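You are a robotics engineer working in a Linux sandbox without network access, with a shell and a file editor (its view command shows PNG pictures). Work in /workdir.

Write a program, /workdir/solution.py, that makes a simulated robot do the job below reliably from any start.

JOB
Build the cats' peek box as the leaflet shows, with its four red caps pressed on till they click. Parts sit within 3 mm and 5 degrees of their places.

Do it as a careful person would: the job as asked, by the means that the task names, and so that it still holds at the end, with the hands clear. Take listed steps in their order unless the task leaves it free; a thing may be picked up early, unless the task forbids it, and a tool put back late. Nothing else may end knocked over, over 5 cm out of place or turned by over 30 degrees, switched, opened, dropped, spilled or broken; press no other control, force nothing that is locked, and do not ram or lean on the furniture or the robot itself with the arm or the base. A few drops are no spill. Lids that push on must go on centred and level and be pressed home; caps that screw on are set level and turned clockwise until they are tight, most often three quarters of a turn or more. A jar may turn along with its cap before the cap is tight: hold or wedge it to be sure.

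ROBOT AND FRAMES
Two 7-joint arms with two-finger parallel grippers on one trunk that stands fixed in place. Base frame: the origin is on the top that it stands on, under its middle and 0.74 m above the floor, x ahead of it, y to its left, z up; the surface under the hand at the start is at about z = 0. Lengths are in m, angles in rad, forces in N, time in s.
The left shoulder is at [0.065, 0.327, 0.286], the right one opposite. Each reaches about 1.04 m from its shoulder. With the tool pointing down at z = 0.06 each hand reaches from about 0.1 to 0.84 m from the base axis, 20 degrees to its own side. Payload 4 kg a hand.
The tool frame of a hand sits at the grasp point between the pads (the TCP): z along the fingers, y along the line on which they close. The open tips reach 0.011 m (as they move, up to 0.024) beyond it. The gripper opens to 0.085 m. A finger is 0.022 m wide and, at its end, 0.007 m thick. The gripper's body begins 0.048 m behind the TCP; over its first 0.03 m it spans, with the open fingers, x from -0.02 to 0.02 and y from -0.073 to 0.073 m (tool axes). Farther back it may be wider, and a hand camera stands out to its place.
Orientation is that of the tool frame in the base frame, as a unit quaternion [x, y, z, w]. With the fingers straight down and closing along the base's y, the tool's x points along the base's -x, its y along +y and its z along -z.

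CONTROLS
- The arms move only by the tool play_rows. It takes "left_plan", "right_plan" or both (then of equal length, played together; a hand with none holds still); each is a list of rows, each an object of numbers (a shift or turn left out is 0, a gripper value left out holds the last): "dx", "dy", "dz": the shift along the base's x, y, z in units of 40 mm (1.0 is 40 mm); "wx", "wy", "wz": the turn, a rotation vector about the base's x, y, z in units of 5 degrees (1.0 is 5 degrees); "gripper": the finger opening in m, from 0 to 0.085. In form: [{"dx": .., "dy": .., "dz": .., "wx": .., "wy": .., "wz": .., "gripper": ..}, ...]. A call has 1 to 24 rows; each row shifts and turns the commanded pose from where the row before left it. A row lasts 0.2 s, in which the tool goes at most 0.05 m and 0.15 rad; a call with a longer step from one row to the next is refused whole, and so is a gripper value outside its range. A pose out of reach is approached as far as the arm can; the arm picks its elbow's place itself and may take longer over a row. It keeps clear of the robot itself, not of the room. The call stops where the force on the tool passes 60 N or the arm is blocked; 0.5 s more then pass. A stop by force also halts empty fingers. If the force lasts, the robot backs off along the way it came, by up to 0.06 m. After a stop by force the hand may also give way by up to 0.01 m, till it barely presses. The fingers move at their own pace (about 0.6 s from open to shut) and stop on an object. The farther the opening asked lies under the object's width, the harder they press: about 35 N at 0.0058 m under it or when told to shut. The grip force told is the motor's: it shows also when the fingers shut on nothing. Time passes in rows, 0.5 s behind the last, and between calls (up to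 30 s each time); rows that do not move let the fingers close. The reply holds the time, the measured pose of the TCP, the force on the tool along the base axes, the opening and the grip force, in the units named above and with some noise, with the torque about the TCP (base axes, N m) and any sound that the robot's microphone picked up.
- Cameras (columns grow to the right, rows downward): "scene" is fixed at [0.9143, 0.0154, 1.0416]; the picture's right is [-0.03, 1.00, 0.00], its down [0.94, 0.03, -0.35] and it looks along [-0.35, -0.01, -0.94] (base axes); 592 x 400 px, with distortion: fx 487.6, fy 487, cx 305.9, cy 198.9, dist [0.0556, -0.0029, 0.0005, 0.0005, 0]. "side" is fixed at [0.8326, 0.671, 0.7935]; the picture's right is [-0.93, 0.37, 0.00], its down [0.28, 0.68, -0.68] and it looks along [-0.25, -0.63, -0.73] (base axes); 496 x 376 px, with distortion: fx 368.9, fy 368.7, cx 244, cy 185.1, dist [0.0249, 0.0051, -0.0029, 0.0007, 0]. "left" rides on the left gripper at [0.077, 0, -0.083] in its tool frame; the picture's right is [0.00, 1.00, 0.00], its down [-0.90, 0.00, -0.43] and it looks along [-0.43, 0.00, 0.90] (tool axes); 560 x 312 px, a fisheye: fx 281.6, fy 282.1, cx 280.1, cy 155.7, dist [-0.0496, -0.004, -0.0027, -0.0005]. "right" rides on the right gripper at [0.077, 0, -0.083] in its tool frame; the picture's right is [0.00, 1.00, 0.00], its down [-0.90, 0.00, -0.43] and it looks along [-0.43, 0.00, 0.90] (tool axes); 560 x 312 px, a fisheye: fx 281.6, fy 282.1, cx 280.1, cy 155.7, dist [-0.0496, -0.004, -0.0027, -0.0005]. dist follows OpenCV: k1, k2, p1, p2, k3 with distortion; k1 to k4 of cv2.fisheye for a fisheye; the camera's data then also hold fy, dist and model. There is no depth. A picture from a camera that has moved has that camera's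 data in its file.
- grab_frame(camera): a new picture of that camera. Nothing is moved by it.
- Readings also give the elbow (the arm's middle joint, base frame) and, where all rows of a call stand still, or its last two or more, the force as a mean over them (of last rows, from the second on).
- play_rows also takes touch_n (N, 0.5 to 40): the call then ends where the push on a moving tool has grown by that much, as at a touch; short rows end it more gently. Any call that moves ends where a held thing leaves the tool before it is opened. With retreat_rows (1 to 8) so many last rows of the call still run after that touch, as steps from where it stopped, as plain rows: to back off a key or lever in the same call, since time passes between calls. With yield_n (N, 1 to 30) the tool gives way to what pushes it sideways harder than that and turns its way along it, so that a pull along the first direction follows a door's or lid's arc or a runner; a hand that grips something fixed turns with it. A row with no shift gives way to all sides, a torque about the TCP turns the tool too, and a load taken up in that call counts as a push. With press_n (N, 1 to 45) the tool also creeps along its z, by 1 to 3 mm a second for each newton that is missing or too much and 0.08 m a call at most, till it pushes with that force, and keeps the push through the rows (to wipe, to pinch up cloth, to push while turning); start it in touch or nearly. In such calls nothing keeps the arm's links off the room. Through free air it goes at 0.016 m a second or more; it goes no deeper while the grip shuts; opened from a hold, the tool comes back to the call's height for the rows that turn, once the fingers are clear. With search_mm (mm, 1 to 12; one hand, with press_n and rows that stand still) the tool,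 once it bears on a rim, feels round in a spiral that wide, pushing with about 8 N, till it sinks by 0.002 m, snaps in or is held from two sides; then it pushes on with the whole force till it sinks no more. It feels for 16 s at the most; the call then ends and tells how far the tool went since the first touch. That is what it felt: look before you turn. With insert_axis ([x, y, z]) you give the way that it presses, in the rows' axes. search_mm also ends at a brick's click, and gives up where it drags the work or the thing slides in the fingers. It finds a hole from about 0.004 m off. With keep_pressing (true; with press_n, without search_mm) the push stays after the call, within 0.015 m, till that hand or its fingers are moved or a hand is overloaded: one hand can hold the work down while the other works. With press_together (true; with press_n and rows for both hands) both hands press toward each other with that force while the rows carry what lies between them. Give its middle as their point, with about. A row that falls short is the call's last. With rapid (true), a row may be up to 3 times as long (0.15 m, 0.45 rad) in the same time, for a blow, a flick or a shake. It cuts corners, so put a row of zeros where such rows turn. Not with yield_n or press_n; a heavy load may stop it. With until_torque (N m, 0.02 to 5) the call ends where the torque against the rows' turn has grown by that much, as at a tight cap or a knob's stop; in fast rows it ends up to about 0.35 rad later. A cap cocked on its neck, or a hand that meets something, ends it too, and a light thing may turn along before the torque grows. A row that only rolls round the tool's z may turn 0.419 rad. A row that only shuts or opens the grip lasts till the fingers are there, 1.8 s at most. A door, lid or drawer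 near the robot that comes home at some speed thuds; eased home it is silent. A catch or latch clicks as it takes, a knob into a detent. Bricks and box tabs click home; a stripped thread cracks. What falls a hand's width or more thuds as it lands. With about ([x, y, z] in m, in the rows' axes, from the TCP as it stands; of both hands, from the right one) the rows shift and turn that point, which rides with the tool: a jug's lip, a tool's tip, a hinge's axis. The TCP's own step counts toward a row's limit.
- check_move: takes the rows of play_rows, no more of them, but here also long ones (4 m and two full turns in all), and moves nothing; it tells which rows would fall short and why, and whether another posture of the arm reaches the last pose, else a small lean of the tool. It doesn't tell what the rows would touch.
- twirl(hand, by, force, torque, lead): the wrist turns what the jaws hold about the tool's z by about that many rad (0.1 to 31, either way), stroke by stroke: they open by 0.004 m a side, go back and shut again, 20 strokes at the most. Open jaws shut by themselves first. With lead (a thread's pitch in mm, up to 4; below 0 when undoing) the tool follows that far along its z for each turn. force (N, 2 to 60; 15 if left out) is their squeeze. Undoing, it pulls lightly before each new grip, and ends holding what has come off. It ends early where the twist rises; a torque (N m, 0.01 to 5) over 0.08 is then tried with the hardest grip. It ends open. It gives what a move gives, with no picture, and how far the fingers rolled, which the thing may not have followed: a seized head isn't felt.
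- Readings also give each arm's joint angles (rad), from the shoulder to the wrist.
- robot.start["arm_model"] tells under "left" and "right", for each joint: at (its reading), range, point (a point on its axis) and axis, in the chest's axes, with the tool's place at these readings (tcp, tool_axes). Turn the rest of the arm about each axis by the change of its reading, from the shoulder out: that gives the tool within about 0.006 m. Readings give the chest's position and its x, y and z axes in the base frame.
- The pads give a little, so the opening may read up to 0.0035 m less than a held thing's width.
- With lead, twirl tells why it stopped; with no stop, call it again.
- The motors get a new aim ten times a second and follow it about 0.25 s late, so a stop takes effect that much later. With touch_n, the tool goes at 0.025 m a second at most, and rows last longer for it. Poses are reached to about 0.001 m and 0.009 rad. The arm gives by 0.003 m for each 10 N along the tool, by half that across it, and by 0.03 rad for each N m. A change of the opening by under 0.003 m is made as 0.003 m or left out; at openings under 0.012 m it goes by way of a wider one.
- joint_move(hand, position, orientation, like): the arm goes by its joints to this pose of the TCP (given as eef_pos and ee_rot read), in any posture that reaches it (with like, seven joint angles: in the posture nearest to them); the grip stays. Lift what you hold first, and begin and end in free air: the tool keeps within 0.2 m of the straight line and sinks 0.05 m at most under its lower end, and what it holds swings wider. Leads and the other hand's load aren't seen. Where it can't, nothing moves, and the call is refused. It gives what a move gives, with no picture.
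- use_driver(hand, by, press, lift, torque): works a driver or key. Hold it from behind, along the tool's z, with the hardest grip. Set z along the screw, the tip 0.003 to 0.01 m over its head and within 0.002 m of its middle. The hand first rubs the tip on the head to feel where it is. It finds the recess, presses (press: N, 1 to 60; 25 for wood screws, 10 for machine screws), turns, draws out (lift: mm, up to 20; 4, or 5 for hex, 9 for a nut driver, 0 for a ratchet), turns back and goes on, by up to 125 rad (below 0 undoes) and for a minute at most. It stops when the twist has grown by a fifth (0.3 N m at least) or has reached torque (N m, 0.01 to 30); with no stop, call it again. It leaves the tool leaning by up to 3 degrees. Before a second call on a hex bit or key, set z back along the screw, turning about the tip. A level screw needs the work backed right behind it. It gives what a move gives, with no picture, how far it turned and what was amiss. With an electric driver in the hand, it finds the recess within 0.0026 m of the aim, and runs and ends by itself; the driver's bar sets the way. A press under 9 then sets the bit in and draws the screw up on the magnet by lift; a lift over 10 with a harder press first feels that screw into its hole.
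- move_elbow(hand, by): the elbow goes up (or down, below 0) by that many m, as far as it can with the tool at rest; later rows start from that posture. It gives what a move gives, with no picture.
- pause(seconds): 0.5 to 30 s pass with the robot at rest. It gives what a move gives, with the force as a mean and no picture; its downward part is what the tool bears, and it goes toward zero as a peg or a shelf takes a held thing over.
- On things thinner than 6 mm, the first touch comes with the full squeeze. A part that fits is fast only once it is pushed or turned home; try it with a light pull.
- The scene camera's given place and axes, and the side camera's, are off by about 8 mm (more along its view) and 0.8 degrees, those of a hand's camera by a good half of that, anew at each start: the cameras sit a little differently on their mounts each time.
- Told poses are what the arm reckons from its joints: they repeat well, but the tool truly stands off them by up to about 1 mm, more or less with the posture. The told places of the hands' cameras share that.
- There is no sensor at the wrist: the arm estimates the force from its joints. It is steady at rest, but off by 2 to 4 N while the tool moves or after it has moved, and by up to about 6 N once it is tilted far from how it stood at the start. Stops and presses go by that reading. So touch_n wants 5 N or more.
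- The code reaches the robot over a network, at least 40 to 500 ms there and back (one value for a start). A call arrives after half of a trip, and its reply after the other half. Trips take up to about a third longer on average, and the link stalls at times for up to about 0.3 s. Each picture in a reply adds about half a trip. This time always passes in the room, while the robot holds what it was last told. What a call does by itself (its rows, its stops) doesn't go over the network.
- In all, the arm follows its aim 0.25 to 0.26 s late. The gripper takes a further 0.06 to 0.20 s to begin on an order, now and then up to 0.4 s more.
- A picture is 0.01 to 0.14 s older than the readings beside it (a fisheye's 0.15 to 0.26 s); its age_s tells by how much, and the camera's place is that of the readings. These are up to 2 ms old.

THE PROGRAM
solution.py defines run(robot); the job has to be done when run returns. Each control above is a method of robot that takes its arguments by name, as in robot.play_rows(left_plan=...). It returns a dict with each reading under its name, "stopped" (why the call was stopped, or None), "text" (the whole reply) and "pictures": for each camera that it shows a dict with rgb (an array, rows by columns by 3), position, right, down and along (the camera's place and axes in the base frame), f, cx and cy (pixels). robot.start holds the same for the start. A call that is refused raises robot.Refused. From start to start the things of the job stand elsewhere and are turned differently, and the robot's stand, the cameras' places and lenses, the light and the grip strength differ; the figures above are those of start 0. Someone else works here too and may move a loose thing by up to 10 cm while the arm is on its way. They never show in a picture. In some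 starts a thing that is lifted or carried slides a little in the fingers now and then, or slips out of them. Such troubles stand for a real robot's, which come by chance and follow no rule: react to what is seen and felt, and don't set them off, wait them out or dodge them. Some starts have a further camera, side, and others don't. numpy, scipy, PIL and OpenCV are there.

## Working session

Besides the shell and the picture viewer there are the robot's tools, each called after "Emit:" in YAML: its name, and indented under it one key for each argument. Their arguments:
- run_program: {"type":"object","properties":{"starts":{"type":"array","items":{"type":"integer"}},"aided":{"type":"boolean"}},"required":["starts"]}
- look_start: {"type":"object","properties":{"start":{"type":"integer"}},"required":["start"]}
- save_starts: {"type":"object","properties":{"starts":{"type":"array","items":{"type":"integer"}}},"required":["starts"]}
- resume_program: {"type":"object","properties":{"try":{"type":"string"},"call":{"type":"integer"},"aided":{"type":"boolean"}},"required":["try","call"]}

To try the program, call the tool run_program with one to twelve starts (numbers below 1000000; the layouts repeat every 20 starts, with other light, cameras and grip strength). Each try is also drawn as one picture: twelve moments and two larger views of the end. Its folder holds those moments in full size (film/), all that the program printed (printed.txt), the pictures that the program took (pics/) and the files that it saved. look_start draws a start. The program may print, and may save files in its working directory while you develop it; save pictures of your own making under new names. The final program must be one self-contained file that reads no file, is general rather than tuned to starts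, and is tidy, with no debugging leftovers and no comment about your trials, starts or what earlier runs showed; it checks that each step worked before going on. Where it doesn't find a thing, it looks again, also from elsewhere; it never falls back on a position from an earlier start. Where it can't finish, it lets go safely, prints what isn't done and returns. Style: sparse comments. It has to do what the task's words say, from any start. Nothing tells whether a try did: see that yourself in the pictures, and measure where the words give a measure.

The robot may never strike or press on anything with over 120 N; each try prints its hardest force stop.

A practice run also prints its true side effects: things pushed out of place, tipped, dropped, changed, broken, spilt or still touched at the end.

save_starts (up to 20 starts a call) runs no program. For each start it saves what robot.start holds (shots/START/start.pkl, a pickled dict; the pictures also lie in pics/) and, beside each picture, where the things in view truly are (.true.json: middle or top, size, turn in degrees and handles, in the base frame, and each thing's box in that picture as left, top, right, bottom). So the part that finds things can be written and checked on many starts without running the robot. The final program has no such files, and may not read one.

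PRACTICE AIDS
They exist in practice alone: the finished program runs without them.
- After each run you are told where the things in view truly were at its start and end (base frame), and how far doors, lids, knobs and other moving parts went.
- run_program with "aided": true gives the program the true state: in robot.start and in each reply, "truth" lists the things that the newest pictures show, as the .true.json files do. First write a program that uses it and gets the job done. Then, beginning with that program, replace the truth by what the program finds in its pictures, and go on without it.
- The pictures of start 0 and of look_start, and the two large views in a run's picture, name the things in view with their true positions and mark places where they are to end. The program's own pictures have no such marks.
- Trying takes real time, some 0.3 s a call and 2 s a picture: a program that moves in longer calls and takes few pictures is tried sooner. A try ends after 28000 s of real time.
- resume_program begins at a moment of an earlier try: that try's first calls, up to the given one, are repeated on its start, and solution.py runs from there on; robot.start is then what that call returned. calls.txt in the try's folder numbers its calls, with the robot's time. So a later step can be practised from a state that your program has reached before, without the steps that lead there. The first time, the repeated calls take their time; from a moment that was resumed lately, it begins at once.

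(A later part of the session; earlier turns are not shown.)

```bash
cd /workdir && cat src/a_geom.py src/b_shapes.py
```

```text
"""Builds the cats' peek box: dividers, posts, walls, lid and caps, in the leaflet's order."""
import contextlib
import functools
import itertools
import math
import re

import cv2
import numpy as np
from scipy import ndimage, optimize
from scipy.spatial.transform import Rotation

MM = 0.001
EX, EY, EZ = np.eye(3)
DOWN = np.diag([-1.0, 1.0, -1.0])


# ---------------------------------------------------------------- geometry

def unit(v):
    v = np.asarray(v, float)
    return v / (np.linalg.norm(v, axis=-1, keepdims=True) + 1e-12)


def rot(vec):
    return Rotation.from_rotvec(vec).as_matrix()


def rotvec(R):
    return Rotation.from_matrix(R).as_rotvec()


def turn(axis, degrees):
    return rot(np.radians(degrees) * np.asarray(axis, float))


def pose(p=(0, 0, 0), R=None):
    T = np.eye(4)
    T[:3, 3] = p
    if R is not None:
        T[:3, :3] = R
    return T


def flat(x, y, z, yaw=0.0):
    return pose((x, y, z), turn(EZ, yaw))


def inv(T):
    out = np.zeros_like(T)
    out[..., :3, :3] = np.swapaxes(T[..., :3, :3], -1, -2)
    out[..., :3, 3] = -np.einsum('...ji,...j->...i', T[..., :3, :3], T[..., :3, 3])
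    out[..., 3, 3] = 1
    return out


def apply(T, points):
    return points @ np.swapaxes(T[..., :3, :3], -1, -2) + T[..., None, :3, 3]


def shifted(T, by):
    T = T.copy()
    T[..., :3, 3] += by
    return T


def nudged(T, twist):
    """Shifts T and turns it about its own origin, both in base axes."""
    return pose(T[:3, 3] + twist[:3], rot(twist[3:]) @ T[:3, :3])


def offset(T, ref):
    return np.r_[T[:3, 3] - ref[:3, 3], rotvec(T[:3, :3] @ ref[:3, :3].T)]


def apart(T, ref):
    d = offset(T, ref)
    return np.linalg.norm(d[:3]), math.degrees(np.linalg.norm(d[3:]))


def swing(a, b):
    """The least rotation that takes direction a to direction b."""
    axis = np.cross(a, b)
    if np.linalg.norm(axis) < 1e-9:
        axis = np.cross(a, [0.3, 0.5, 0.8]) * 1e-9
    return rot(axis / np.linalg.norm(axis) * math.atan2(np.linalg.norm(axis), np.dot(a, b)))


def lean_and_yaw(R):
    lean = swing(-EZ, R[:, 2])
    level = lean.T @ R @ DOWN
    return rotvec(lean), math.atan2(level[1, 0], level[0, 0])


def tool_pose(p, yaw=0.0, lean=(0, 0, 0)):
    return pose(p, rot(lean) @ turn(EZ, yaw) @ DOWN)


class Boxes:
    """A set of oriented boxes: poses (..., n, 4, 4) and half sizes (n, 3)."""

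    def __init__(self, poses, half):
        self.poses, self.half = np.asarray(poses, float), np.asarray(half, float)

    @staticmethod
    def spans(*spans):
        lo, hi = np.array(spans, float)[:, 0::2] * MM, np.array(spans, float)[:, 1::2] * MM
        return Boxes([pose(c) for c in (lo + hi) / 2], abs(hi - lo) / 2)

    @staticmethod
    def join(sets):
        sets = list(sets)
        return Boxes(np.concatenate([s.poses for s in sets], -3), np.concatenate([s.half for s in sets]))

    def at(self, T):
        return Boxes(T[..., None, :, :] @ self.poses, self.half)

    def pick(self, which):
        return Boxes(self.poses[..., which, :, :], self.half[which])

    def corners(self):
        signs = np.array(list(itertools.product((-1, 1), repeat=3)))
        return apply(self.poses, signs * self.half[:, None])

    def grown(self, by):
        return Boxes(self.poses, self.half + by)

    def dotted(self, step):
        """Points all over the boxes."""
        grids = [itertools.product(*(np.linspace(-h, h, math.ceil(2 * h / step) + 1) for h in half))
                 for half in self.half]
        return np.concatenate([apply(T, np.array(list(grid))) for T, grid in zip(self.poses, grids)])

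    def distance(self, points):
        """Signed distance of each point to the nearest box."""
        best = np.full(points.shape[:-1], np.inf)
        for T, half in zip(self.poses, self.half):
            d = abs((points - T[:3, 3]) @ T[:3, :3]) - half
            best = np.minimum(best, np.linalg.norm(np.maximum(d, 0), axis=-1) + np.minimum(d.max(-1), 0))
        return best

    def hides(self, eye, points, slack):
        """Whether a box lies on the sight line to each point, more than slack before it."""
        rays = points - eye
        length = np.linalg.norm(rays, axis=-1)
        R = self.poses[:, :3, :3]
        start = np.einsum('nji,nj->ni', R, eye - self.poses[:, :3, 3])[:, None]
        way = (rays / length[:, None]) @ R + 1e-12
        a, b = (-self.half[:, None] - start) / way, (self.half[:, None] - start) / way
        near, far = np.minimum(a, b).max(-1), np.maximum(a, b).min(-1)
        return ((near < far) & (near > 0) & (near < length - slack)).any(0)

    def gap(self, other, limit=0.03):
        """Least separation from the boxes of other (below 0: overlap), for each leading index."""
        poses = self.poses.reshape(-1, len(self.half), 4, 4)
        best = np.full(len(poses), limit)
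        local = np.einsum('bji,kabj->kabi', other.poses[:, :3, :3],
                          poses[:, :, None, :3, 3] - other.poses[:, :3, 3])
        rough = np.linalg.norm(np.maximum(abs(local) - other.half, 0), axis=-1)
        k, a, b = np.nonzero(rough - np.linalg.norm(self.half, axis=1)[:, None] < limit)
        t, ha, hb = local[k, a, b], self.half[a], other.half[b]
        R = np.swapaxes(other.poses[b, :3, :3], 1, 2) @ poses[k, a, :3, :3]
        A = abs(R)
        gap = np.maximum((abs(t) - hb - np.einsum('nij,nj->ni', A, ha)).max(1),
                         (abs(np.einsum('nij,ni->nj', R, t)) - ha - np.einsum('nij,ni->nj', A, hb)).max(1))
        for i, j in itertools.product(range(3), repeat=2):
            i1, i2, j1, j2 = (i + 1) % 3, (i + 2) % 3, (j + 1) % 3, (j + 2) % 3
            size = np.hypot(R[:, i1, j], R[:, i2, j])
            d = (abs(t[:, i2] * R[:, i1, j] - t[:, i1] * R[:, i2, j]) - hb[:, i1] * A[:, i2, j]
                 - hb[:, i2] * A[:, i1, j] - ha[:, j1] * A[:, i, j2] - ha[:, j2] * A[:, i, j1])
            gap = np.where(size > 0.05, np.maximum(gap, d / (size + 1e-9)), gap)
        np.minimum.at(best, k, gap)
        return best.reshape(self.poses.shape[:-3])


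class Relief:
    """The height of a set of boxes over the table, spread sideways by a margin."""

    CELL, CORNER, CELLS = 0.003, np.array([-0.2, -1.2]), np.array([450, 800])

    def __init__(self, boxes, margin=0.0):
        self.heights = np.zeros(self.CELLS, np.float32)
        for T, half, corners in zip(boxes.poses, boxes.half + (self.CELL / 4), boxes.corners()):
            (i0, j0), (i1, j1) = self.index(corners.min(0) - self.CELL), self.index(corners.max(0) + self.CELL)
            grid = np.stack(np.meshgrid(np.arange(i0, i1 + 1), np.arange(j0, j1 + 1), indexing='ij'), -1)
            start = (grid * self.CELL + self.CORNER - T[:2, 3]) @ T[:2, :3]
            a, b = ((side * half - start) / (T[2, :3] + 1e-9) for side in (-1, 1))
            bottom, top = np.minimum(a, b).max(-1), np.maximum(a, b).min(-1)
            patch = self.heights[i0:i1 + 1, j0:j1 + 1]
            np.maximum(patch, np.where(bottom < top, top + T[2, 3] - self.CELL / 4, 0), out=patch)
        size = 2 * round(margin / self.CELL) + 1
        self.heights = cv2.dilate(self.heights, cv2.getStructuringElement(cv2.MORPH_ELLIPSE, (size, size)))

    def index(self, points):
        return np.clip(np.round((points[..., :2] - self.CORNER) / self.CELL).astype(int), 0, self.CELLS - 1)

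    def at(self, points):
        index = self.index(points)
        return self.heights[index[..., 0], index[..., 1]]


# ---------------------------------------------------------------- shapes

HOLLOW, RIDGE, SMOOTH = range(3)


class Shape:
    """A part in mm: boxes less cuts, one turned piece about z, round holes; with the edges that it shows."""

    def __init__(self, name, colour, solid=(), cuts=(), turned=(), holes=(), corner=0, step=3.0, turns=()):
        self.name, self.colour, self.step = name, colour, step * MM
        self.profile = np.array(turned, float).reshape(-1, 2) * MM
        rod = [(max(r for r, _ in turned), turned[0][1], turned[-1][1])] if turned else []
        self.core, self.hull = (Boxes.spans(*solid, *[square(0, 0, r * k, z0, z1) for r, z0, z1 in rod])
                                for k in (0.65, 1.0))
        self.cuts = Boxes.spans(*cuts) if cuts else None
        corners = self.hull.corners().reshape(-1, 3)
        self.lo, self.hi = corners.min(0), corners.max(0)
        self.middle = (self.lo + self.hi) / 2
        self.radius = np.linalg.norm(self.hi - self.middle)
        across = (self.lo, self.hi) if solid else np.zeros((2, 3))
        self.marks = np.array([(a[0], b[1], c[2]) for a in across for b in across for c in (self.lo, self.hi)])
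        self.alike = [pose(self.middle - R @ self.middle, R) for R in (np.eye(3), *turns)]
        rows = [row for span in (*solid, *cuts) for row in self.straight_edges(span)]
        run = unit(np.diff(self.profile, axis=0))
        self.slopes = np.c_[run[:, 1], -run[:, 0]]
        for i, (r, z) in enumerate(self.profile):
            below = self.slopes[i - 1] if i else np.array([0, 1 if solid else -1])
            above = self.slopes[i] if i < len(run) else np.array([0, 1])
            kind = HOLLOW if solid and not i else SMOOTH if below @ above > 0.9 else RIDGE
            rows += self.round_edges(z * EZ, EZ, r, below, above, kind)
        for centre, up, r in holes:
            rows += self.round_edges(np.array(centre) * MM, up, r * MM, (0, 1), (-1, 0), RIDGE)
        rows = np.array(rows)
        rows = rows[(abs(rows[:, :2] - self.middle[:2]) < (self.hi - self.middle)[:2] - corner * MM + 1e-6).any(1)]
        self.points, self.along, self.kind = rows[:, :3], rows[:, 3:6], rows[:, 12]
        self.normals = rows[:, 6:12].reshape(-1, 2, 3)
        self.filling = self.fill(holes)

    def inside(self, points):
        full = self.core.distance(points) < 0
        return full & (self.cuts.distance(points) > 0) if self.cuts else full

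    def fill(self, holes):
        points = np.random.default_rng(0).uniform(self.lo, self.hi, (3000, 3))
        keep = self.core.distance(points) < 0
        for centre, up, r in holes if self.hull.half[0].min() < 4 * MM else ():
            keep &= np.linalg.norm(np.cross(points - np.array(centre) * MM, up), axis=1) > r * MM
        return points[keep][:24]

    def straight_edges(self, span):
        ends = np.sort(np.reshape(span, (3, 2)), 1) * MM
        sides = np.array([(1, 1), (1, -1), (-1, 1), (-1, -1)])
        for a, i, j in itertools.product(range(3), (0, 1), (0, 1)):
            u, v, w = np.roll(np.eye(3), -a, 0)
            at = spaced(*ends[a], self.step)
            points = at[:, None] * u + ends[(a + 1) % 3, i] * v + ends[(a + 2) % 3, j] * w
            for p, full in zip(points, self.inside(points[:, None] + sides @ [v, w] * 0.1 * MM)):
                if full.sum() in (1, 3):
                    s = -sides[full][0] if full.sum() == 1 else sides[~full][0]
                    yield np.r_[p, u, s[0] * v, s[1] * w, RIDGE if full.sum() == 1 else HOLLOW]

    def round_edges(self, centre, up, r, first, second, kind):
        angles = spaced(0, 2 * math.pi, min(0.55, self.step / r))
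        radial = np.c_[np.cos(angles), np.sin(angles), 0 * angles] @ swing(EZ, up).T
        return [np.r_[centre + r * n, np.cross(up, n), first @ np.array([n, up]), second @ np.array([n, up]), kind]
                for n in radial]

    def facing(self, eye, which=slice(None)):
        """Which edge points an eye (..., 3) in the part's own axes could see."""
        rays = unit(eye[..., None, :] - self.points[which])
        count = (np.einsum('nkj,...nj->...nk', self.normals[which], rays) > 0.02).sum(-1)
        kind = self.kind[which]
        return np.where(kind == HOLLOW, count == 2, np.where(kind == RIDGE, count > 0, count == 1))

    def edges(self, eye):
        """Points and directions of the edges and outlines that face an eye."""
        seen = self.facing(eye)
        points, along = [self.points[seen]], [self.along[seen]]
        for a, b, n in zip(self.profile, self.profile[1:], self.slopes):
            cosine = (n @ a - n[1] * eye[2]) / (n[0] * math.hypot(eye[0], eye[1]) + 1e-12)
            for sign in (-1, 1) if abs(cosine) < 0.9 else ():
                angle = math.atan2(eye[1], eye[0]) + sign * math.acos(cosine)
                plane = np.array([(math.cos(angle), math.sin(angle), 0), EZ])
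                at = spaced(0, 1, self.step / np.linalg.norm(b - a))[:, None]
                points.append((a + at * (b - a)) @ plane)
                along.append(unit(b - a) @ plane + 0 * at)
        return np.concatenate(points), np.concatenate(along)


def misfit(shape, T, place):
    """How far a part's corners lie from those of a place, whichever way round it may sit there."""
    ways = apply(place @ np.array(shape.alike), shape.marks)
    return np.linalg.norm(apply(T, shape.marks) - ways, axis=-1).max(1).min()


def spaced(start, end, step):
    count = max(1, round((end - start) / step))
    return start + (np.arange(count) + 0.5) / count * (end - start)


def mirrored(x, y):
    return [(sx * x, sy * y) for sx, sy in ((1, 1), (-1, 1), (-1, -1), (1, -1))]


def square(x, y, half, z0, z1):
    return x - half, x + half, y - half, y + half, z0, z1


def panel(name, colour, length, height, peek_at, peek_radius, notch=None):
    return Shape(name, colour, [(-length / 2, length / 2, -2.5, 2.5, 0, height)],
                 cuts=[(-2.9, 2.9, -2.5, 2.5, *notch)] if notch else (),
                 holes=[((x, y, height / 2), unit((0, y, 0)), peek_radius) for x, y in mirrored(peek_at, 2.5)],
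                 turns=[turn(axis, 180) for axis in ([EZ] if notch else [EZ, EX, EY])])


CORNERS = mirrored(97, 67)
FLOOR = Shape('floor', 'pale', [(-115, 115, -85, 85, 0, 16)],
              cuts=[square(x, y, 6.25, 4, 16) for x, y in CORNERS]
              + [(-94.2, 94.2, -2.75, 2.75, 12, 16), (-2.75, 2.75, -64.2, 64.2, 12, 16)],
              corner=7, step=4, turns=[turn(EZ, 180)])
LID = Shape('lid', 'pale', [(-115, 115, -85, 85, 0, 6)], turned=[(10.8, 6), (10.8, 28.5), (9.8, 30)],
            holes=[((x, y, z), up, r) for places, r in ((CORNERS, 5.3), (mirrored(48, 35), 22.8))
                   for x, y in places for z, up in ((6, EZ), (0, -EZ))],
            corner=7, step=4, turns=[turn(EZ, 180)])
POST = Shape('post', 'brown', [square(0, 0, 12.7, 11.5, 69.5), square(0, 0, 5.9, 0, 11.5)],
             cuts=[(6, 12.7, -2.7, 2.7, 11.5, 69.5), (-2.7, 2.7, 6, 12.7, 11.5, 69.5)],
             turned=[(4.8, 69.5), (4.8, 82), (3.6, 84.5)], step=2.5)
CAP = Shape('cap', 'red', turned=[(11.7, 0), (11.7, 11), (11.2, 14.8), (9.2, 18.5)], holes=[((0, 0, 0), -EZ, 5.2)],
            step=2.5, turns=[turn(EZ, angle) for angle in range(30, 360, 30)])
LONG_DIVIDER = panel('long divider', 'white', 188, 61, 48, 18, (30.5, 61))
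SHORT_DIVIDER = panel('short divider', 'orange', 128, 61, 34, 17, (0, 30.5))
LONG_WALL = panel('long wall', 'green', 181, 57, 45, 18)
SHORT_WALL = panel('short wall', 'yellow', 121, 57, 28, 15)
PANELS = (LONG_WALL, SHORT_WALL, SHORT_DIVIDER, LONG_DIVIDER)

MAT_TOP, CAP_HEIGHT = 10 * MM, 20 * MM
HOLDERS = [(x, 279) for x in range(-125, 126, 50)]
RACK = [(105, -282 + 66 * k) for k in (-1.5, -0.5, 0.5, 1.5)]
BOARD = Shape('mat', 'blue', [(-166, 166, -421, 421, 0, 10), (87, 123, -407, -157, 10, 22)]
              + [(-140, 10, y - 5, y + 5, 10, 18) for y in (-349, -211)]
              + [(x + sx * 0.26, x + sx, y + sy - 5.7, y + sy + 5.7, 10, 25)
                 for x, y in HOLDERS for sx, sy in mirrored(11, 53)],
              cuts=[square(x, y, 6.2, 11, 22) for x, y in RACK], corner=12, step=6)
PATCH = Shape('table', 'blue', [(-50, 50, -50, 50, 10, 50)], step=50)


def seat(x, y, z, yaw=0):
    return flat(x * MM, y * MM, z * MM, yaw)


# The leaflet's steps: each part's seats on the floor, and the heights (mm) over them where it has to thread in.
SEATS = {LONG_DIVIDER: [seat(0, 0, 12)],
         SHORT_DIVIDER: [seat(0, 0, 12, 90)],
         POST: [seat(x, y, 4.5, 180 + 90 * k) for k, (x, y) in enumerate(CORNERS)],
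         LONG_WALL: [seat(0, y, 16) for y in (-67, 67)],
         SHORT_WALL: [seat(x, 0, 16, 90) for x in (-97, 97)],
         LID: [seat(0, 0, 74)],
         CAP: [seat(x, y, 80) for x, y in CORNERS]}
GATES = {LONG_DIVIDER: (4,), SHORT_DIVIDER: (61, 30.5, 4), POST: (11.5,),
         LONG_WALL: (73, 58), SHORT_WALL: (73, 58), LID: (15,), CAP: (9,)}
```

```bash
cd /workdir && cat src/c_vision.py src/d_search.py
```

```text
# ---------------------------------------------------------------- model fitting

# Each colour is a line and a width in the plane of log(red / green) and log(green / blue).
COLOURS = {'blue': (-0.16, -0.17, -0.03, -0.01, 0.07), 'green': (-0.8, 0.1, -0.25, 0.14, 0.16),
           'red': (0.62, 0.08, 1.15, 0.2, 0.17), 'orange': (0.53, 0.38, 0.76, 1.1, 0.1),
           'yellow': (0.08, 0.62, 0.27, 1.5, 0.12), 'brown': (0.14, 0.2, 0.45, 0.7, 0.16),
           'pale': (0.05, 0.25, 0.24, 0.48, 0.09), 'white': (0.04, 0.05, 0.19, 0.26, 0.08)}
LATTICE = np.array(list(itertools.product((-1, 0, 1), repeat=3)))


class Thing:
    """A shape at a pose, given in the base frame or in its parent's (another thing, or a hand's name)."""

    def __init__(self, shape, local, parent=None):
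        self.shape, self.local, self.parent = shape, local, parent

    def frame(self, tools=None):
        if self.parent is None:
            return np.eye(4)
        return tools[self.parent] if isinstance(self.parent, str) else self.parent.at(tools)

    def at(self, tools=None):
        return self.frame(tools) @ self.local

    def centre(self, tools=None):
        return apply(self.at(tools), self.shape.middle[None])[0]

    def chain(self):
        return [self] + (self.parent.chain() if isinstance(self.parent, Thing) else [])


class Mount:
    """How a camera truly sits, from where it is said to."""

    def __init__(self):
        self.local = np.eye(4)


class View:
    def __init__(self, picture, side=None, mount=None):
        self.side, self.mount, self.tools = side, mount or Mount(), {}
        self.robot_boxes = Boxes(np.zeros((0, 4, 4)), np.zeros((0, 3)))
        self.rgb = picture['rgb'].astype(np.float32)
        self.size = np.array(self.rgb.shape[1::-1])
        axes = np.column_stack([picture[k] for k in ('right', 'down', 'along')])
        self.told = pose(picture['position'], rot(rotvec(axes)))
        self.focal = np.array([picture['f'], picture.get('fy', picture['f'])])
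        self.centre = np.array([picture['cx'], picture['cy']])
        self.dist, self.fisheye = picture.get('dist', np.zeros(5)), picture.get('model') == 'fisheye'
        self.local, self.maps = np.eye(4), {}

    def eye(self, riding=False):
        """The camera's pose; the arm's own error does not count for what rides on the same hand."""
        return self.told @ self.mount.local @ (np.eye(4) if riding else self.local)

    def pixels(self, q):
        d = self.dist
        if self.fisheye:
            r = np.hypot(q[..., 0], q[..., 1]) + 1e-9
            t = np.minimum(np.arctan2(r, q[..., 2]), 1.5)
            t2 = t * t
            xy = q[..., :2] * (t * (1 + t2 * (d[0] + t2 * (d[1] + t2 * (d[2] + t2 * d[3])))) / r)[..., None]
        else:
            xy = np.clip(q[..., :2] / np.maximum(q[..., 2:], 0.01), -1.5, 1.5)
            r2 = (xy * xy).sum(-1, keepdims=True)
            tangent = np.array([d[3], d[2]])
            xy = xy * (1 + r2 * (d[0] + r2 * (d[1] + r2 * d[4])) + 2 * (xy @ tangent)[..., None]) + r2 * tangent
        return xy * self.focal + self.centre

    def project(self, points):
        eye = self.eye()
        return self.pixels((points - eye[:3, 3]) @ eye[:3, :3])

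    def shows(self, uv, margin=4):
        framed = ((uv > margin) & (uv < self.size - 1 - margin)).all(-1)
        return framed & (np.linalg.norm(uv - self.centre, axis=-1) < 276 - margin) if self.fisheye else framed

    def sample(self, image, uv):
        flat_uv = uv.reshape(-1, 2).astype(np.float32)
        padded = np.pad(flat_uv, ((0, -len(flat_uv) % 512), (0, 0))).reshape(-1, 512, 2)
        out = cv2.remap(image, padded, None, cv2.INTER_LINEAR, borderMode=cv2.BORDER_REPLICATE)
        return out.reshape(-1, *image.shape[2:])[:len(flat_uv)].reshape(*uv.shape[:-1], *image.shape[2:])

    def tint(self, colour):
        """How well each pixel's hue and saturation suit a colour."""
        logs = np.log(cv2.GaussianBlur(self.rgb, (0, 0), 0.8) + 12)
        a0, b0, a1, b1, width = COLOURS[colour]
        a, b = logs[..., 0] - logs[..., 1] - a0, logs[..., 1] - logs[..., 2] - b0
        t = np.clip((a * (a1 - a0) + b * (b1 - b0)) / ((a1 - a0) ** 2 + (b1 - b0) ** 2), 0, 1)
        suits = 1 / (1 + (((a - t * (a1 - a0)) ** 2 + (b - t * (b1 - b0)) ** 2) / width ** 2) ** 2)
        if colour == 'brown':
            # Posts have much the hue of the table: only their many edges set them apart.
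            slope = np.hypot(cv2.Scharr(logs[..., 1], -1, 1, 0), cv2.Scharr(logs[..., 1], -1, 0, 1)) / 16
            suits *= np.minimum(cv2.GaussianBlur(np.minimum(slope, 0.25), (0, 0), 5) / 0.09, 1)
        return suits

    def open_sight(self):
        """The pixels that the robot's own hands do not cover."""
        if 'open' not in self.maps:
            mask = self.shows(np.dstack(np.meshgrid(*map(np.arange, self.size))), 2).astype(np.uint8)
            for points in apply(self.robot_boxes.poses, LATTICE * self.robot_boxes.half[:, None]):
                points = points[(points - self.told[:3, 3]) @ self.told[:3, 2] > 0.01]
                if len(points) > 3:
                    cv2.fillConvexPoly(mask, cv2.convexHull(self.project(points).astype(np.int32)), 0)
            self.maps['open'] = mask > 0
        return self.maps['open']

    def cells(self, uv):
        u, v = (np.clip(uv[..., i] + 0.5, 0, self.size[i] - 1).astype(np.intp) for i in (0, 1))
        return v, u

    def edge_map(self, blur):
        """For eight directions, how much more edge runs that way at a pixel than around it."""
        if blur not in self.maps:
            smooth = cv2.GaussianBlur(self.rgb, (0, 0), 0.7)
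            gx, gy = (cv2.Scharr(smooth, -1, *d) / (16 * (smooth.mean(2, keepdims=True) + 40))
                      for d in ((1, 0), (0, 1)))
            c, s = (cv2.GaussianBlur(t.sum(2), (0, 0), 0.7) for t in (gy * gy - gx * gx, -2 * gx * gy))
            power = np.hypot(c, s) + 1e-9
            layers = []
            for angle in np.arange(8) * math.pi / 4:
                edge = power / (power + 0.008) * np.maximum((c * math.cos(angle) + s * math.sin(angle)) / power, 0) ** 2
                layers.append(cv2.GaussianBlur(edge, (0, 0), blur) - 0.7 * cv2.blur(edge, (31, 31)))
            self.maps[blur] = (np.dstack(layers) * 120).astype(np.int8)
        return self.maps[blur]

    def steps_across(self, uv, normal, reach):
        """Offsets and strengths of the colour steps on each short line across an expected edge."""
        at = np.arange(-reach - 1.5, reach + 1.6, 0.5)
        along = normal[:, ::-1] * (1, -1)
        grid = (uv[:, None, None] + at[:, None, None] * normal[:, None, None]
                + np.array([-1.5, -0.5, 0.5, 1.5])[:, None] * along[:, None, None])
        profile = ndimage.gaussian_filter1d(self.sample(self.rgb, grid).mean(2), 1.0, axis=1, mode='nearest')
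        slope = np.linalg.norm(profile[:, 3:-1] - profile[:, 1:-3], axis=-1)
        before, here, after = slope[:, :-2], slope[:, 1:-1], slope[:, 2:]
        peak = (here > before) & (here >= after)
        where = at[3:-3] + 0.25 * (before - after) / np.minimum(before - 2 * here + after, -1e-6)
        contrast = here / (profile[:, 3:-3].mean(-1) + 40)
        return np.where(peak, where, 0), np.where(peak, contrast, 0)


class Sighting:
    """The edge points of one thing that one view can see."""

    def __init__(self, view, thing, others):
        self.view, self.thing = view, thing
        self.riding = thing.chain()[-1].parent == view.side
        eye, T = view.eye(self.riding), thing.at(view.tools)
        points, along = thing.shape.edges(apply(inv(T), eye[None, :3, 3])[0])
        self.points, self.along = points, along
        uv, _, _, length = self.image()
        keep = view.shows(uv) & (length > 0.2)
        if keep.any():
            world = apply(T, points[keep])
            keep[keep] = ~(others.hides(eye[:3, 3], world, 0.6 * MM) | view.robot_boxes.hides(eye[:3, 3], world, 0))
        self.points, self.along = points[keep], along[keep]
        self.share = np.minimum(1, length[keep] * thing.shape.step / MM / 4)

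    def image(self):
        T = inv(self.view.eye(self.riding)) @ self.thing.at(self.view.tools)
        q = apply(T, self.points)
        uv = self.view.pixels(q)
        ahead = self.view.pixels(q + self.along @ T[:3, :3].T * 0.01 * MM) - uv
        return uv, unit(ahead)[:, ::-1] * (1, -1), q, np.linalg.norm(ahead, axis=1) * 100

    def match(self, spread):
        """Offset of the likeliest picture edge from each model point, and the trust in it."""
        uv, normal, q, _ = self.image()
        where, contrast = self.view.steps_across(uv, normal, math.ceil(2.5 * spread))
        odds = np.minimum(contrast / 0.04, 5) ** 2 * np.exp(-0.5 * (where / spread) ** 2)
        best = odds.argmax(1)[:, None]
        trust = np.take_along_axis(odds, best, 1)[:, 0] / (odds.sum(1) + 1)
        return np.take_along_axis(where, best, 1)[:, 0], trust, uv, normal, q

    def support(self):
        gap, trust = self.match(1.0)[:2]
        return (trust * np.exp(-0.5 * (gap / 0.9) ** 2)) @ self.share, self.share.sum()

    def equations(self, spread):
        gap, trust, uv, normal, q = self.match(spread)
        view, eye = self.view, self.view.eye(self.riding)
        slope = np.einsum('nkj,nj->nk', view.pixels(q[:, None] + np.eye(3) * 1e-5) - uv[:, None], normal) * 1e5
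        by_eye = -np.c_[slope, np.cross(q, slope)]
        blocks = {view.mount: by_eye} if self.riding else {view.mount: by_eye, view: by_eye}
        for link in self.thing.chain():
            to_parent = inv(link.frame(view.tools)) @ eye
            push = slope @ to_parent[:3, :3].T
            blocks[link] = np.c_[push, np.cross(apply(to_parent, q) - link.local[:3, 3], push)]
        return blocks, gap, trust * self.share / (1 + (gap / (0.6 * spread)) ** 2)


def sightings(views, things, scene):
    found = []
    for view in views:
        others = Boxes.join(t.shape.core.at(t.at(view.tools)) for t in {*scene, *things})
        found += [Sighting(view, thing, others) for thing in things]
    return [s for s in found if len(s.points) > 3]


def sigma(x, y, z, rx, ry, rz):
    """Spreads of a pose, from mm and degrees."""
    return np.r_[np.array([x, y, z]) * MM, np.radians([rx, ry, rz])]


def fit(views, things, free, scene=(), spreads=(3, 2.2, 1.6, 1.2, 1, 0.8, 0.8)):
    """Lays the things' edges on the pictures by moving all that free names, within the spreads it gives."""
    slots = {key: slice(6 * i, 6 * i + 6) for i, key in enumerate(free)}
    before = {key: key.local.copy() if isinstance(key, Thing) else np.eye(4) for key in free}
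    prior = np.concatenate([free[key] for key in free]) ** -2.0
    for i, spread in enumerate(spreads):
        if i % 3 == 0:
            seen = sightings(views, things, scene)
        H = np.diag(prior)
        g = prior * np.concatenate([offset(before[key], key.local) for key in free])
        for s in seen:
            blocks, gap, weight = s.equations(spread)
            keys = [key for key in blocks if key in slots]
            if keys:
                index = np.concatenate([np.r_[slots[key]] for key in keys])
                J = np.hstack([blocks[key] for key in keys])
                weighted = J.T * weight * 1.5
                H[np.ix_(index, index)] += weighted @ J
                g[index] += weighted @ gap
        move = np.linalg.solve(H, g)
        for key in free:
            key.local = nudged(key.local, move[slots[key]])
    doubt = np.sqrt(np.diag(np.linalg.inv(H)))
    return {key: doubt[slots[key]] for key in free}


def support(views, thing, scene=()):
    """The share of a thing's edges in view that the pictures bear out, and how many are in view."""
    total = sum((np.array(s.support()) for s in sightings(views, [thing], scene)), np.zeros(2))
    return total[0] / (total[1] + 5), total[1]


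def pooled_support(views, things, scene):
    total = sum((np.array(s.support()) for s in sightings(views, things, scene)), np.zeros(2))
    return total[0] / (total[1] + 5)


# ---------------------------------------------------------------- searching

ANYHOW = sigma(6, 6, 6, 8, 8, 8)
RANDOM = np.random.default_rng(1)


class ColourField:
    """How well each spot in a block of space agrees with a colour in all the views that show it."""

    def __init__(self, views, colour, lo, hi, solids, cell=0.006):
        self.lo, self.cell = np.array(lo, float), cell
        axes = [np.arange(a, b, cell, dtype=np.float32) for a, b in zip(lo, hi)]
        self.spots = np.stack(np.meshgrid(*axes, indexing='ij'), -1)
        total, count = np.zeros((2, *self.spots.shape[:-1]), np.float32)
        for view in views:
            at = view.cells(view.project(self.spots))
            total += (view.tint(colour) * view.open_sight())[at]
            count += view.open_sight()[at]
        self.value = total / (count + 0.4)
        likely = self.value > 0.3
        self.value[likely] *= solids.distance(self.spots[likely]) > 0

    def at(self, points):
        index = np.moveaxis((points - self.lo) / self.cell, -1, 0)
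        return ndimage.map_coordinates(self.value, index, order=1, mode='nearest')

    def draw(self, count):
        weight = np.maximum(self.value.ravel().astype(float) - 0.35, 1e-4) ** 2
        spots = self.spots.reshape(-1, 3)[RANDOM.choice(len(weight), count, p=weight / weight.sum())]
        return spots + RANDOM.uniform(-0.5, 0.5, (count, 3)) * self.cell


class EdgeField:
    """The edges in some views that known things do not account for."""

    def __init__(self, views, scene):
        self.views, self.maps = views, {}
        known = {view: np.zeros((*view.size[::-1], 8), np.uint8) for view in views}
        for s in sightings(views, scene, scene):
            uv, normal, _, length = s.image()
            run = normal[:, ::-1] * (-1, 1)
            for way, side in itertools.product((-0.33, 0, 0.33), (-1, 0, 1)):
                at = s.view.cells(uv + run * (length * way * s.thing.shape.step / MM)[:, None])
                known[s.view][(*at, (heading(run) + side) % 8)] = 1
        for view in views:
            taken = cv2.dilate(known[view], np.ones((5, 5))) > 0
            for blur in (2.0, 1.0):
                self.maps[view, blur] = np.where(taken, np.int8(0), view.edge_map(blur))

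    def scores(self, shape, poses, blur, points):
        """Edge support of each pose; it takes support in every direction to score well."""
        which = np.random.default_rng(0).permutation(np.flatnonzero(shape.kind != HOLLOW))[:points]
        group = abs(shape.along[which]).argmax(1)
        total, count = np.zeros((2, len(poses) * 3))
        back = inv(poses)
        for view in self.views:
            eye = view.eye()
            near = np.flatnonzero(view.shows(view.project(middle(shape, poses)), -30))
            k, n = np.nonzero(shape.facing(back[near, :3, :3] @ eye[:3, 3] + back[near, :3, 3], which))
            T = (inv(eye) @ poses[near]).astype(np.float32)
            q = apply(T, shape.points[which].astype(np.float32))[k, n]
            uv = view.pixels(q)
            run = view.pixels(q + (shape.along[which] @ np.swapaxes(T[:, :3, :3], 1, 2))[k, n] * MM) - uv
            at, slot = view.cells(uv), near[k] * 3 + group[n]
            weight = view.open_sight()[at] * np.hypot(run[:, 0], run[:, 1])
            total += np.bincount(slot, self.maps[view, blur][(*at, heading(run))] * weight, len(total))
            count += np.bincount(slot, weight, len(total))
        total, count = total.reshape(-1, 3) / 120, count.reshape(-1, 3)
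        overall = total.sum(1) / (count.sum(1) + 20)
        return (overall + ((total + 8 * overall[:, None]) / (count + 8)).min(1)) * (1 + blur) / 2


def heading(run):
    return np.round(np.arctan2(run[:, 1], run[:, 0]) * 8 / math.pi).astype(int) % 8


def resting_turns(shape):
    """The ways in which a part can stand or lie by itself on a level top."""
    if shape in (FLOOR, LID, BOARD):
        return [np.eye(3)]
    lying = [turn(EX, 90), turn(EX, -90)]
    if shape is POST:
        return [np.eye(3), np.eye(3), *lying, turn(EY, 90), turn(EY, -90)]
    return [np.eye(3), turn(EX, 180), *lying]


def lowest(shape, R):
    if shape is CAP:
        r, z = shape.profile.T
        return (R[..., 2, 2, None] * z - np.hypot(R[..., 2, 0], R[..., 2, 1])[..., None] * r).min(-1)
    return (R[..., 2, :] @ shape.hull.corners().reshape(-1, 3).T).min(-1)


def placed(shape, middles, R):
    poses = np.tile(np.eye(4), (len(R), 1, 1))
    poses[:, :3, :3], poses[:, :3, 3] = R, middles - R @ shape.middle
    return poses


def middle(shape, poses):
    return poses[..., :3, 3] + poses[..., :3, :3] @ shape.middle


def distinct(shape, poses, scores, count, room):
    """The best poses whose extents differ by more than room."""
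    order = np.argsort(-scores)
    ends = (poses[:, :3, :3] * (shape.hi - shape.middle))[order]
    spread = np.einsum('nij,nkj->nik', ends, ends).reshape(-1, 9) / shape.radius
    marks, chosen = np.c_[middle(shape, poses)[order], spread * 0.6], []
    left = np.ones(len(order), bool)
    while left.any() and len(chosen) < count:
        chosen.append(left.argmax())
        left &= np.linalg.norm(marks - marks[chosen[-1]], axis=1) > room
    return order[chosen]


def search(views, shape, centre, reach, scene, seeds=(), tumbled=False, count=8):
    """Likely poses of a shape whose middle is within reach (x, y) of a centre, resting level unless tumbled."""
    span = np.r_[np.array(reach) + shape.radius, 0]
    solids, edges = Boxes.join(t.shape.core.at(t.at()) for t in scene), EdgeField(views, scene)
    top = 0.125 if tumbled else 0.095
    field = ColourField(views, shape.colour, centre * (1, 1, 0) - span + 0.002 * EZ,
                        centre * (1, 1, 0) + span + top * EZ, solids)

    def tint(poses):
        return np.minimum(field.at(apply(poses, shape.filling)).mean(-1), 0.75)

    def score(poses, blur, points):
        parts = np.array_split(poses, len(poses) // 1500 + 1)
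        return np.concatenate([edges.scores(shape, part, blur, points) for part in parts]) + 0.6 * tint(poses)

    ground, drawn = Relief(solids), []
    for _ in range(8 if tumbled else 4):
        draws = 20000
        if tumbled:
            R = Rotation.random(draws, RANDOM).as_matrix()
        else:
            rests = np.array(resting_turns(shape))
            R = rot(RANDOM.uniform(0, 2 * math.pi, (draws, 1)) * EZ) @ rests[RANDOM.integers(len(rests), size=draws)]
        seen_at = shape.filling[RANDOM.integers(len(shape.filling), size=draws)] - shape.middle
        poses = placed(shape, field.draw(draws) - np.einsum('nij,nj->ni', R, seen_at), R)
        if not tumbled:
            poses[:, 2, 3] = np.quantile(ground.at(apply(poses, shape.filling)), 0.9, axis=1) - lowest(shape, R)
        poses = poses[(poses[:, 2, 3] + lowest(shape, R) > -0.004)
                      & (abs(middle(shape, poses) - centre)[:, :2] < reach).all(1)]
        liking = tint(poses) + RANDOM.uniform(0, 0.1, len(poses))
        drawn.append(poses[liking > max(np.sort(liking)[-4000:][0], liking.max() - 0.35)])
    poses = np.concatenate(drawn + [np.reshape(seeds, (-1, 4, 4))])
    scores = score(poses, 2.0, 50)
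    for kept, size, blur in ((120, 4, 2.0), (70, 3, 2.0), (50, 2.5, 1.0), (30, 2, 1.0), (20, 1.5, 1.0), (14, 1, 1.0)):
        poses = np.repeat(poses[distinct(shape, poses, scores, kept, 0.009)], 24, 0)
        freedom = np.ones(6) if tumbled or size < 2.2 else np.array([1, 1, 0, 0, 0, 1])
        jolt = RANDOM.normal(size=(len(poses), 6)) * freedom * size * MM * RANDOM.uniform(0.3, 1.3, (len(poses), 1))
        jolt[::24] = 0
        poses = placed(shape, middle(shape, poses) + jolt[:, :3],
                       rot(jolt[:, 3:] * 1.5 / shape.radius) @ poses[:, :3, :3])
        scores = score(poses, blur, 90)
    return list(poses[distinct(shape, poses, scores, count, 0.014)])


def lookalikes(shape, T):
    """The poses in which a part fills the same space but differs in its details."""
    if shape is POST:
        about = np.array([0, 0, 0.0405])
        turns = [turn(EX, flip) @ turn(EZ, 90 * k) for flip in (0, 180) for k in range(4)]
    elif shape is CAP:
        about = shape.middle
        turns = [turn(EZ, 360 * k / count) @ turn(EX, 30 * ring)
                 for ring, count in enumerate((1, 6, 10, 12, 10, 6, 1)) for k in range(count)]
    else:
        about = shape.middle
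        turns = [np.eye(3)] + [turn(EX, 180)] * (shape in (LONG_DIVIDER, SHORT_DIVIDER))
    return [T @ pose(about - R @ about, R) for R in turns]


def merit(views, thing, scene):
    share, seen = support(views, thing, scene)
    return (share - 0.4) * seen


def levelled(shape, T, within):
    """The pose with its slight tilt taken out, if that is under so many degrees."""
    up = max((R[2] for R in resting_turns(shape)), key=lambda up: T[2, :3] @ up)
    if shape is CAP and abs(T[2, 2]) < 0.7:
        up = unit(T[2, :3] * (1, 1, 0))
    if T[2, :3] @ up < math.cos(math.radians(within)):
        return None
    return placed(shape, middle(shape, T), (swing(T[:3, :3] @ up, EZ) @ T[:3, :3])[None])[0]


def refine(views, thing, scene):
    """Fits a loose thing, in the best of its lookalike poses and level if it is all but so; gives its support."""
    shape = thing.shape
    fit(views, [thing], {thing: ANYHOW}, scene, (2.5, 1.8, 1.3, 1))
    if support(views, thing, scene)[0] < 0.35:
        return 0
    trials = sorted((Thing(shape, T) for T in lookalikes(shape, thing.local)), key=lambda t: -merit(views, t, scene))[:4]
    for trial in trials:
        fit(views, [trial], {trial: ANYHOW}, scene, (1.6, 1.3, 1, 0.8))
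    thing.local = max(trials, key=lambda trial: merit(views, trial, scene)).local
    level = levelled(shape, thing.local, max(1.2, 0.12 / shape.radius))
    if level is not None:
        thing.local = level
        fit(views, [thing], {thing: sigma(3, 3, 3, 0.05, 0.05, 4)}, scene, (1.3, 1, 0.8))
    return support(views, thing, scene)[0]
```

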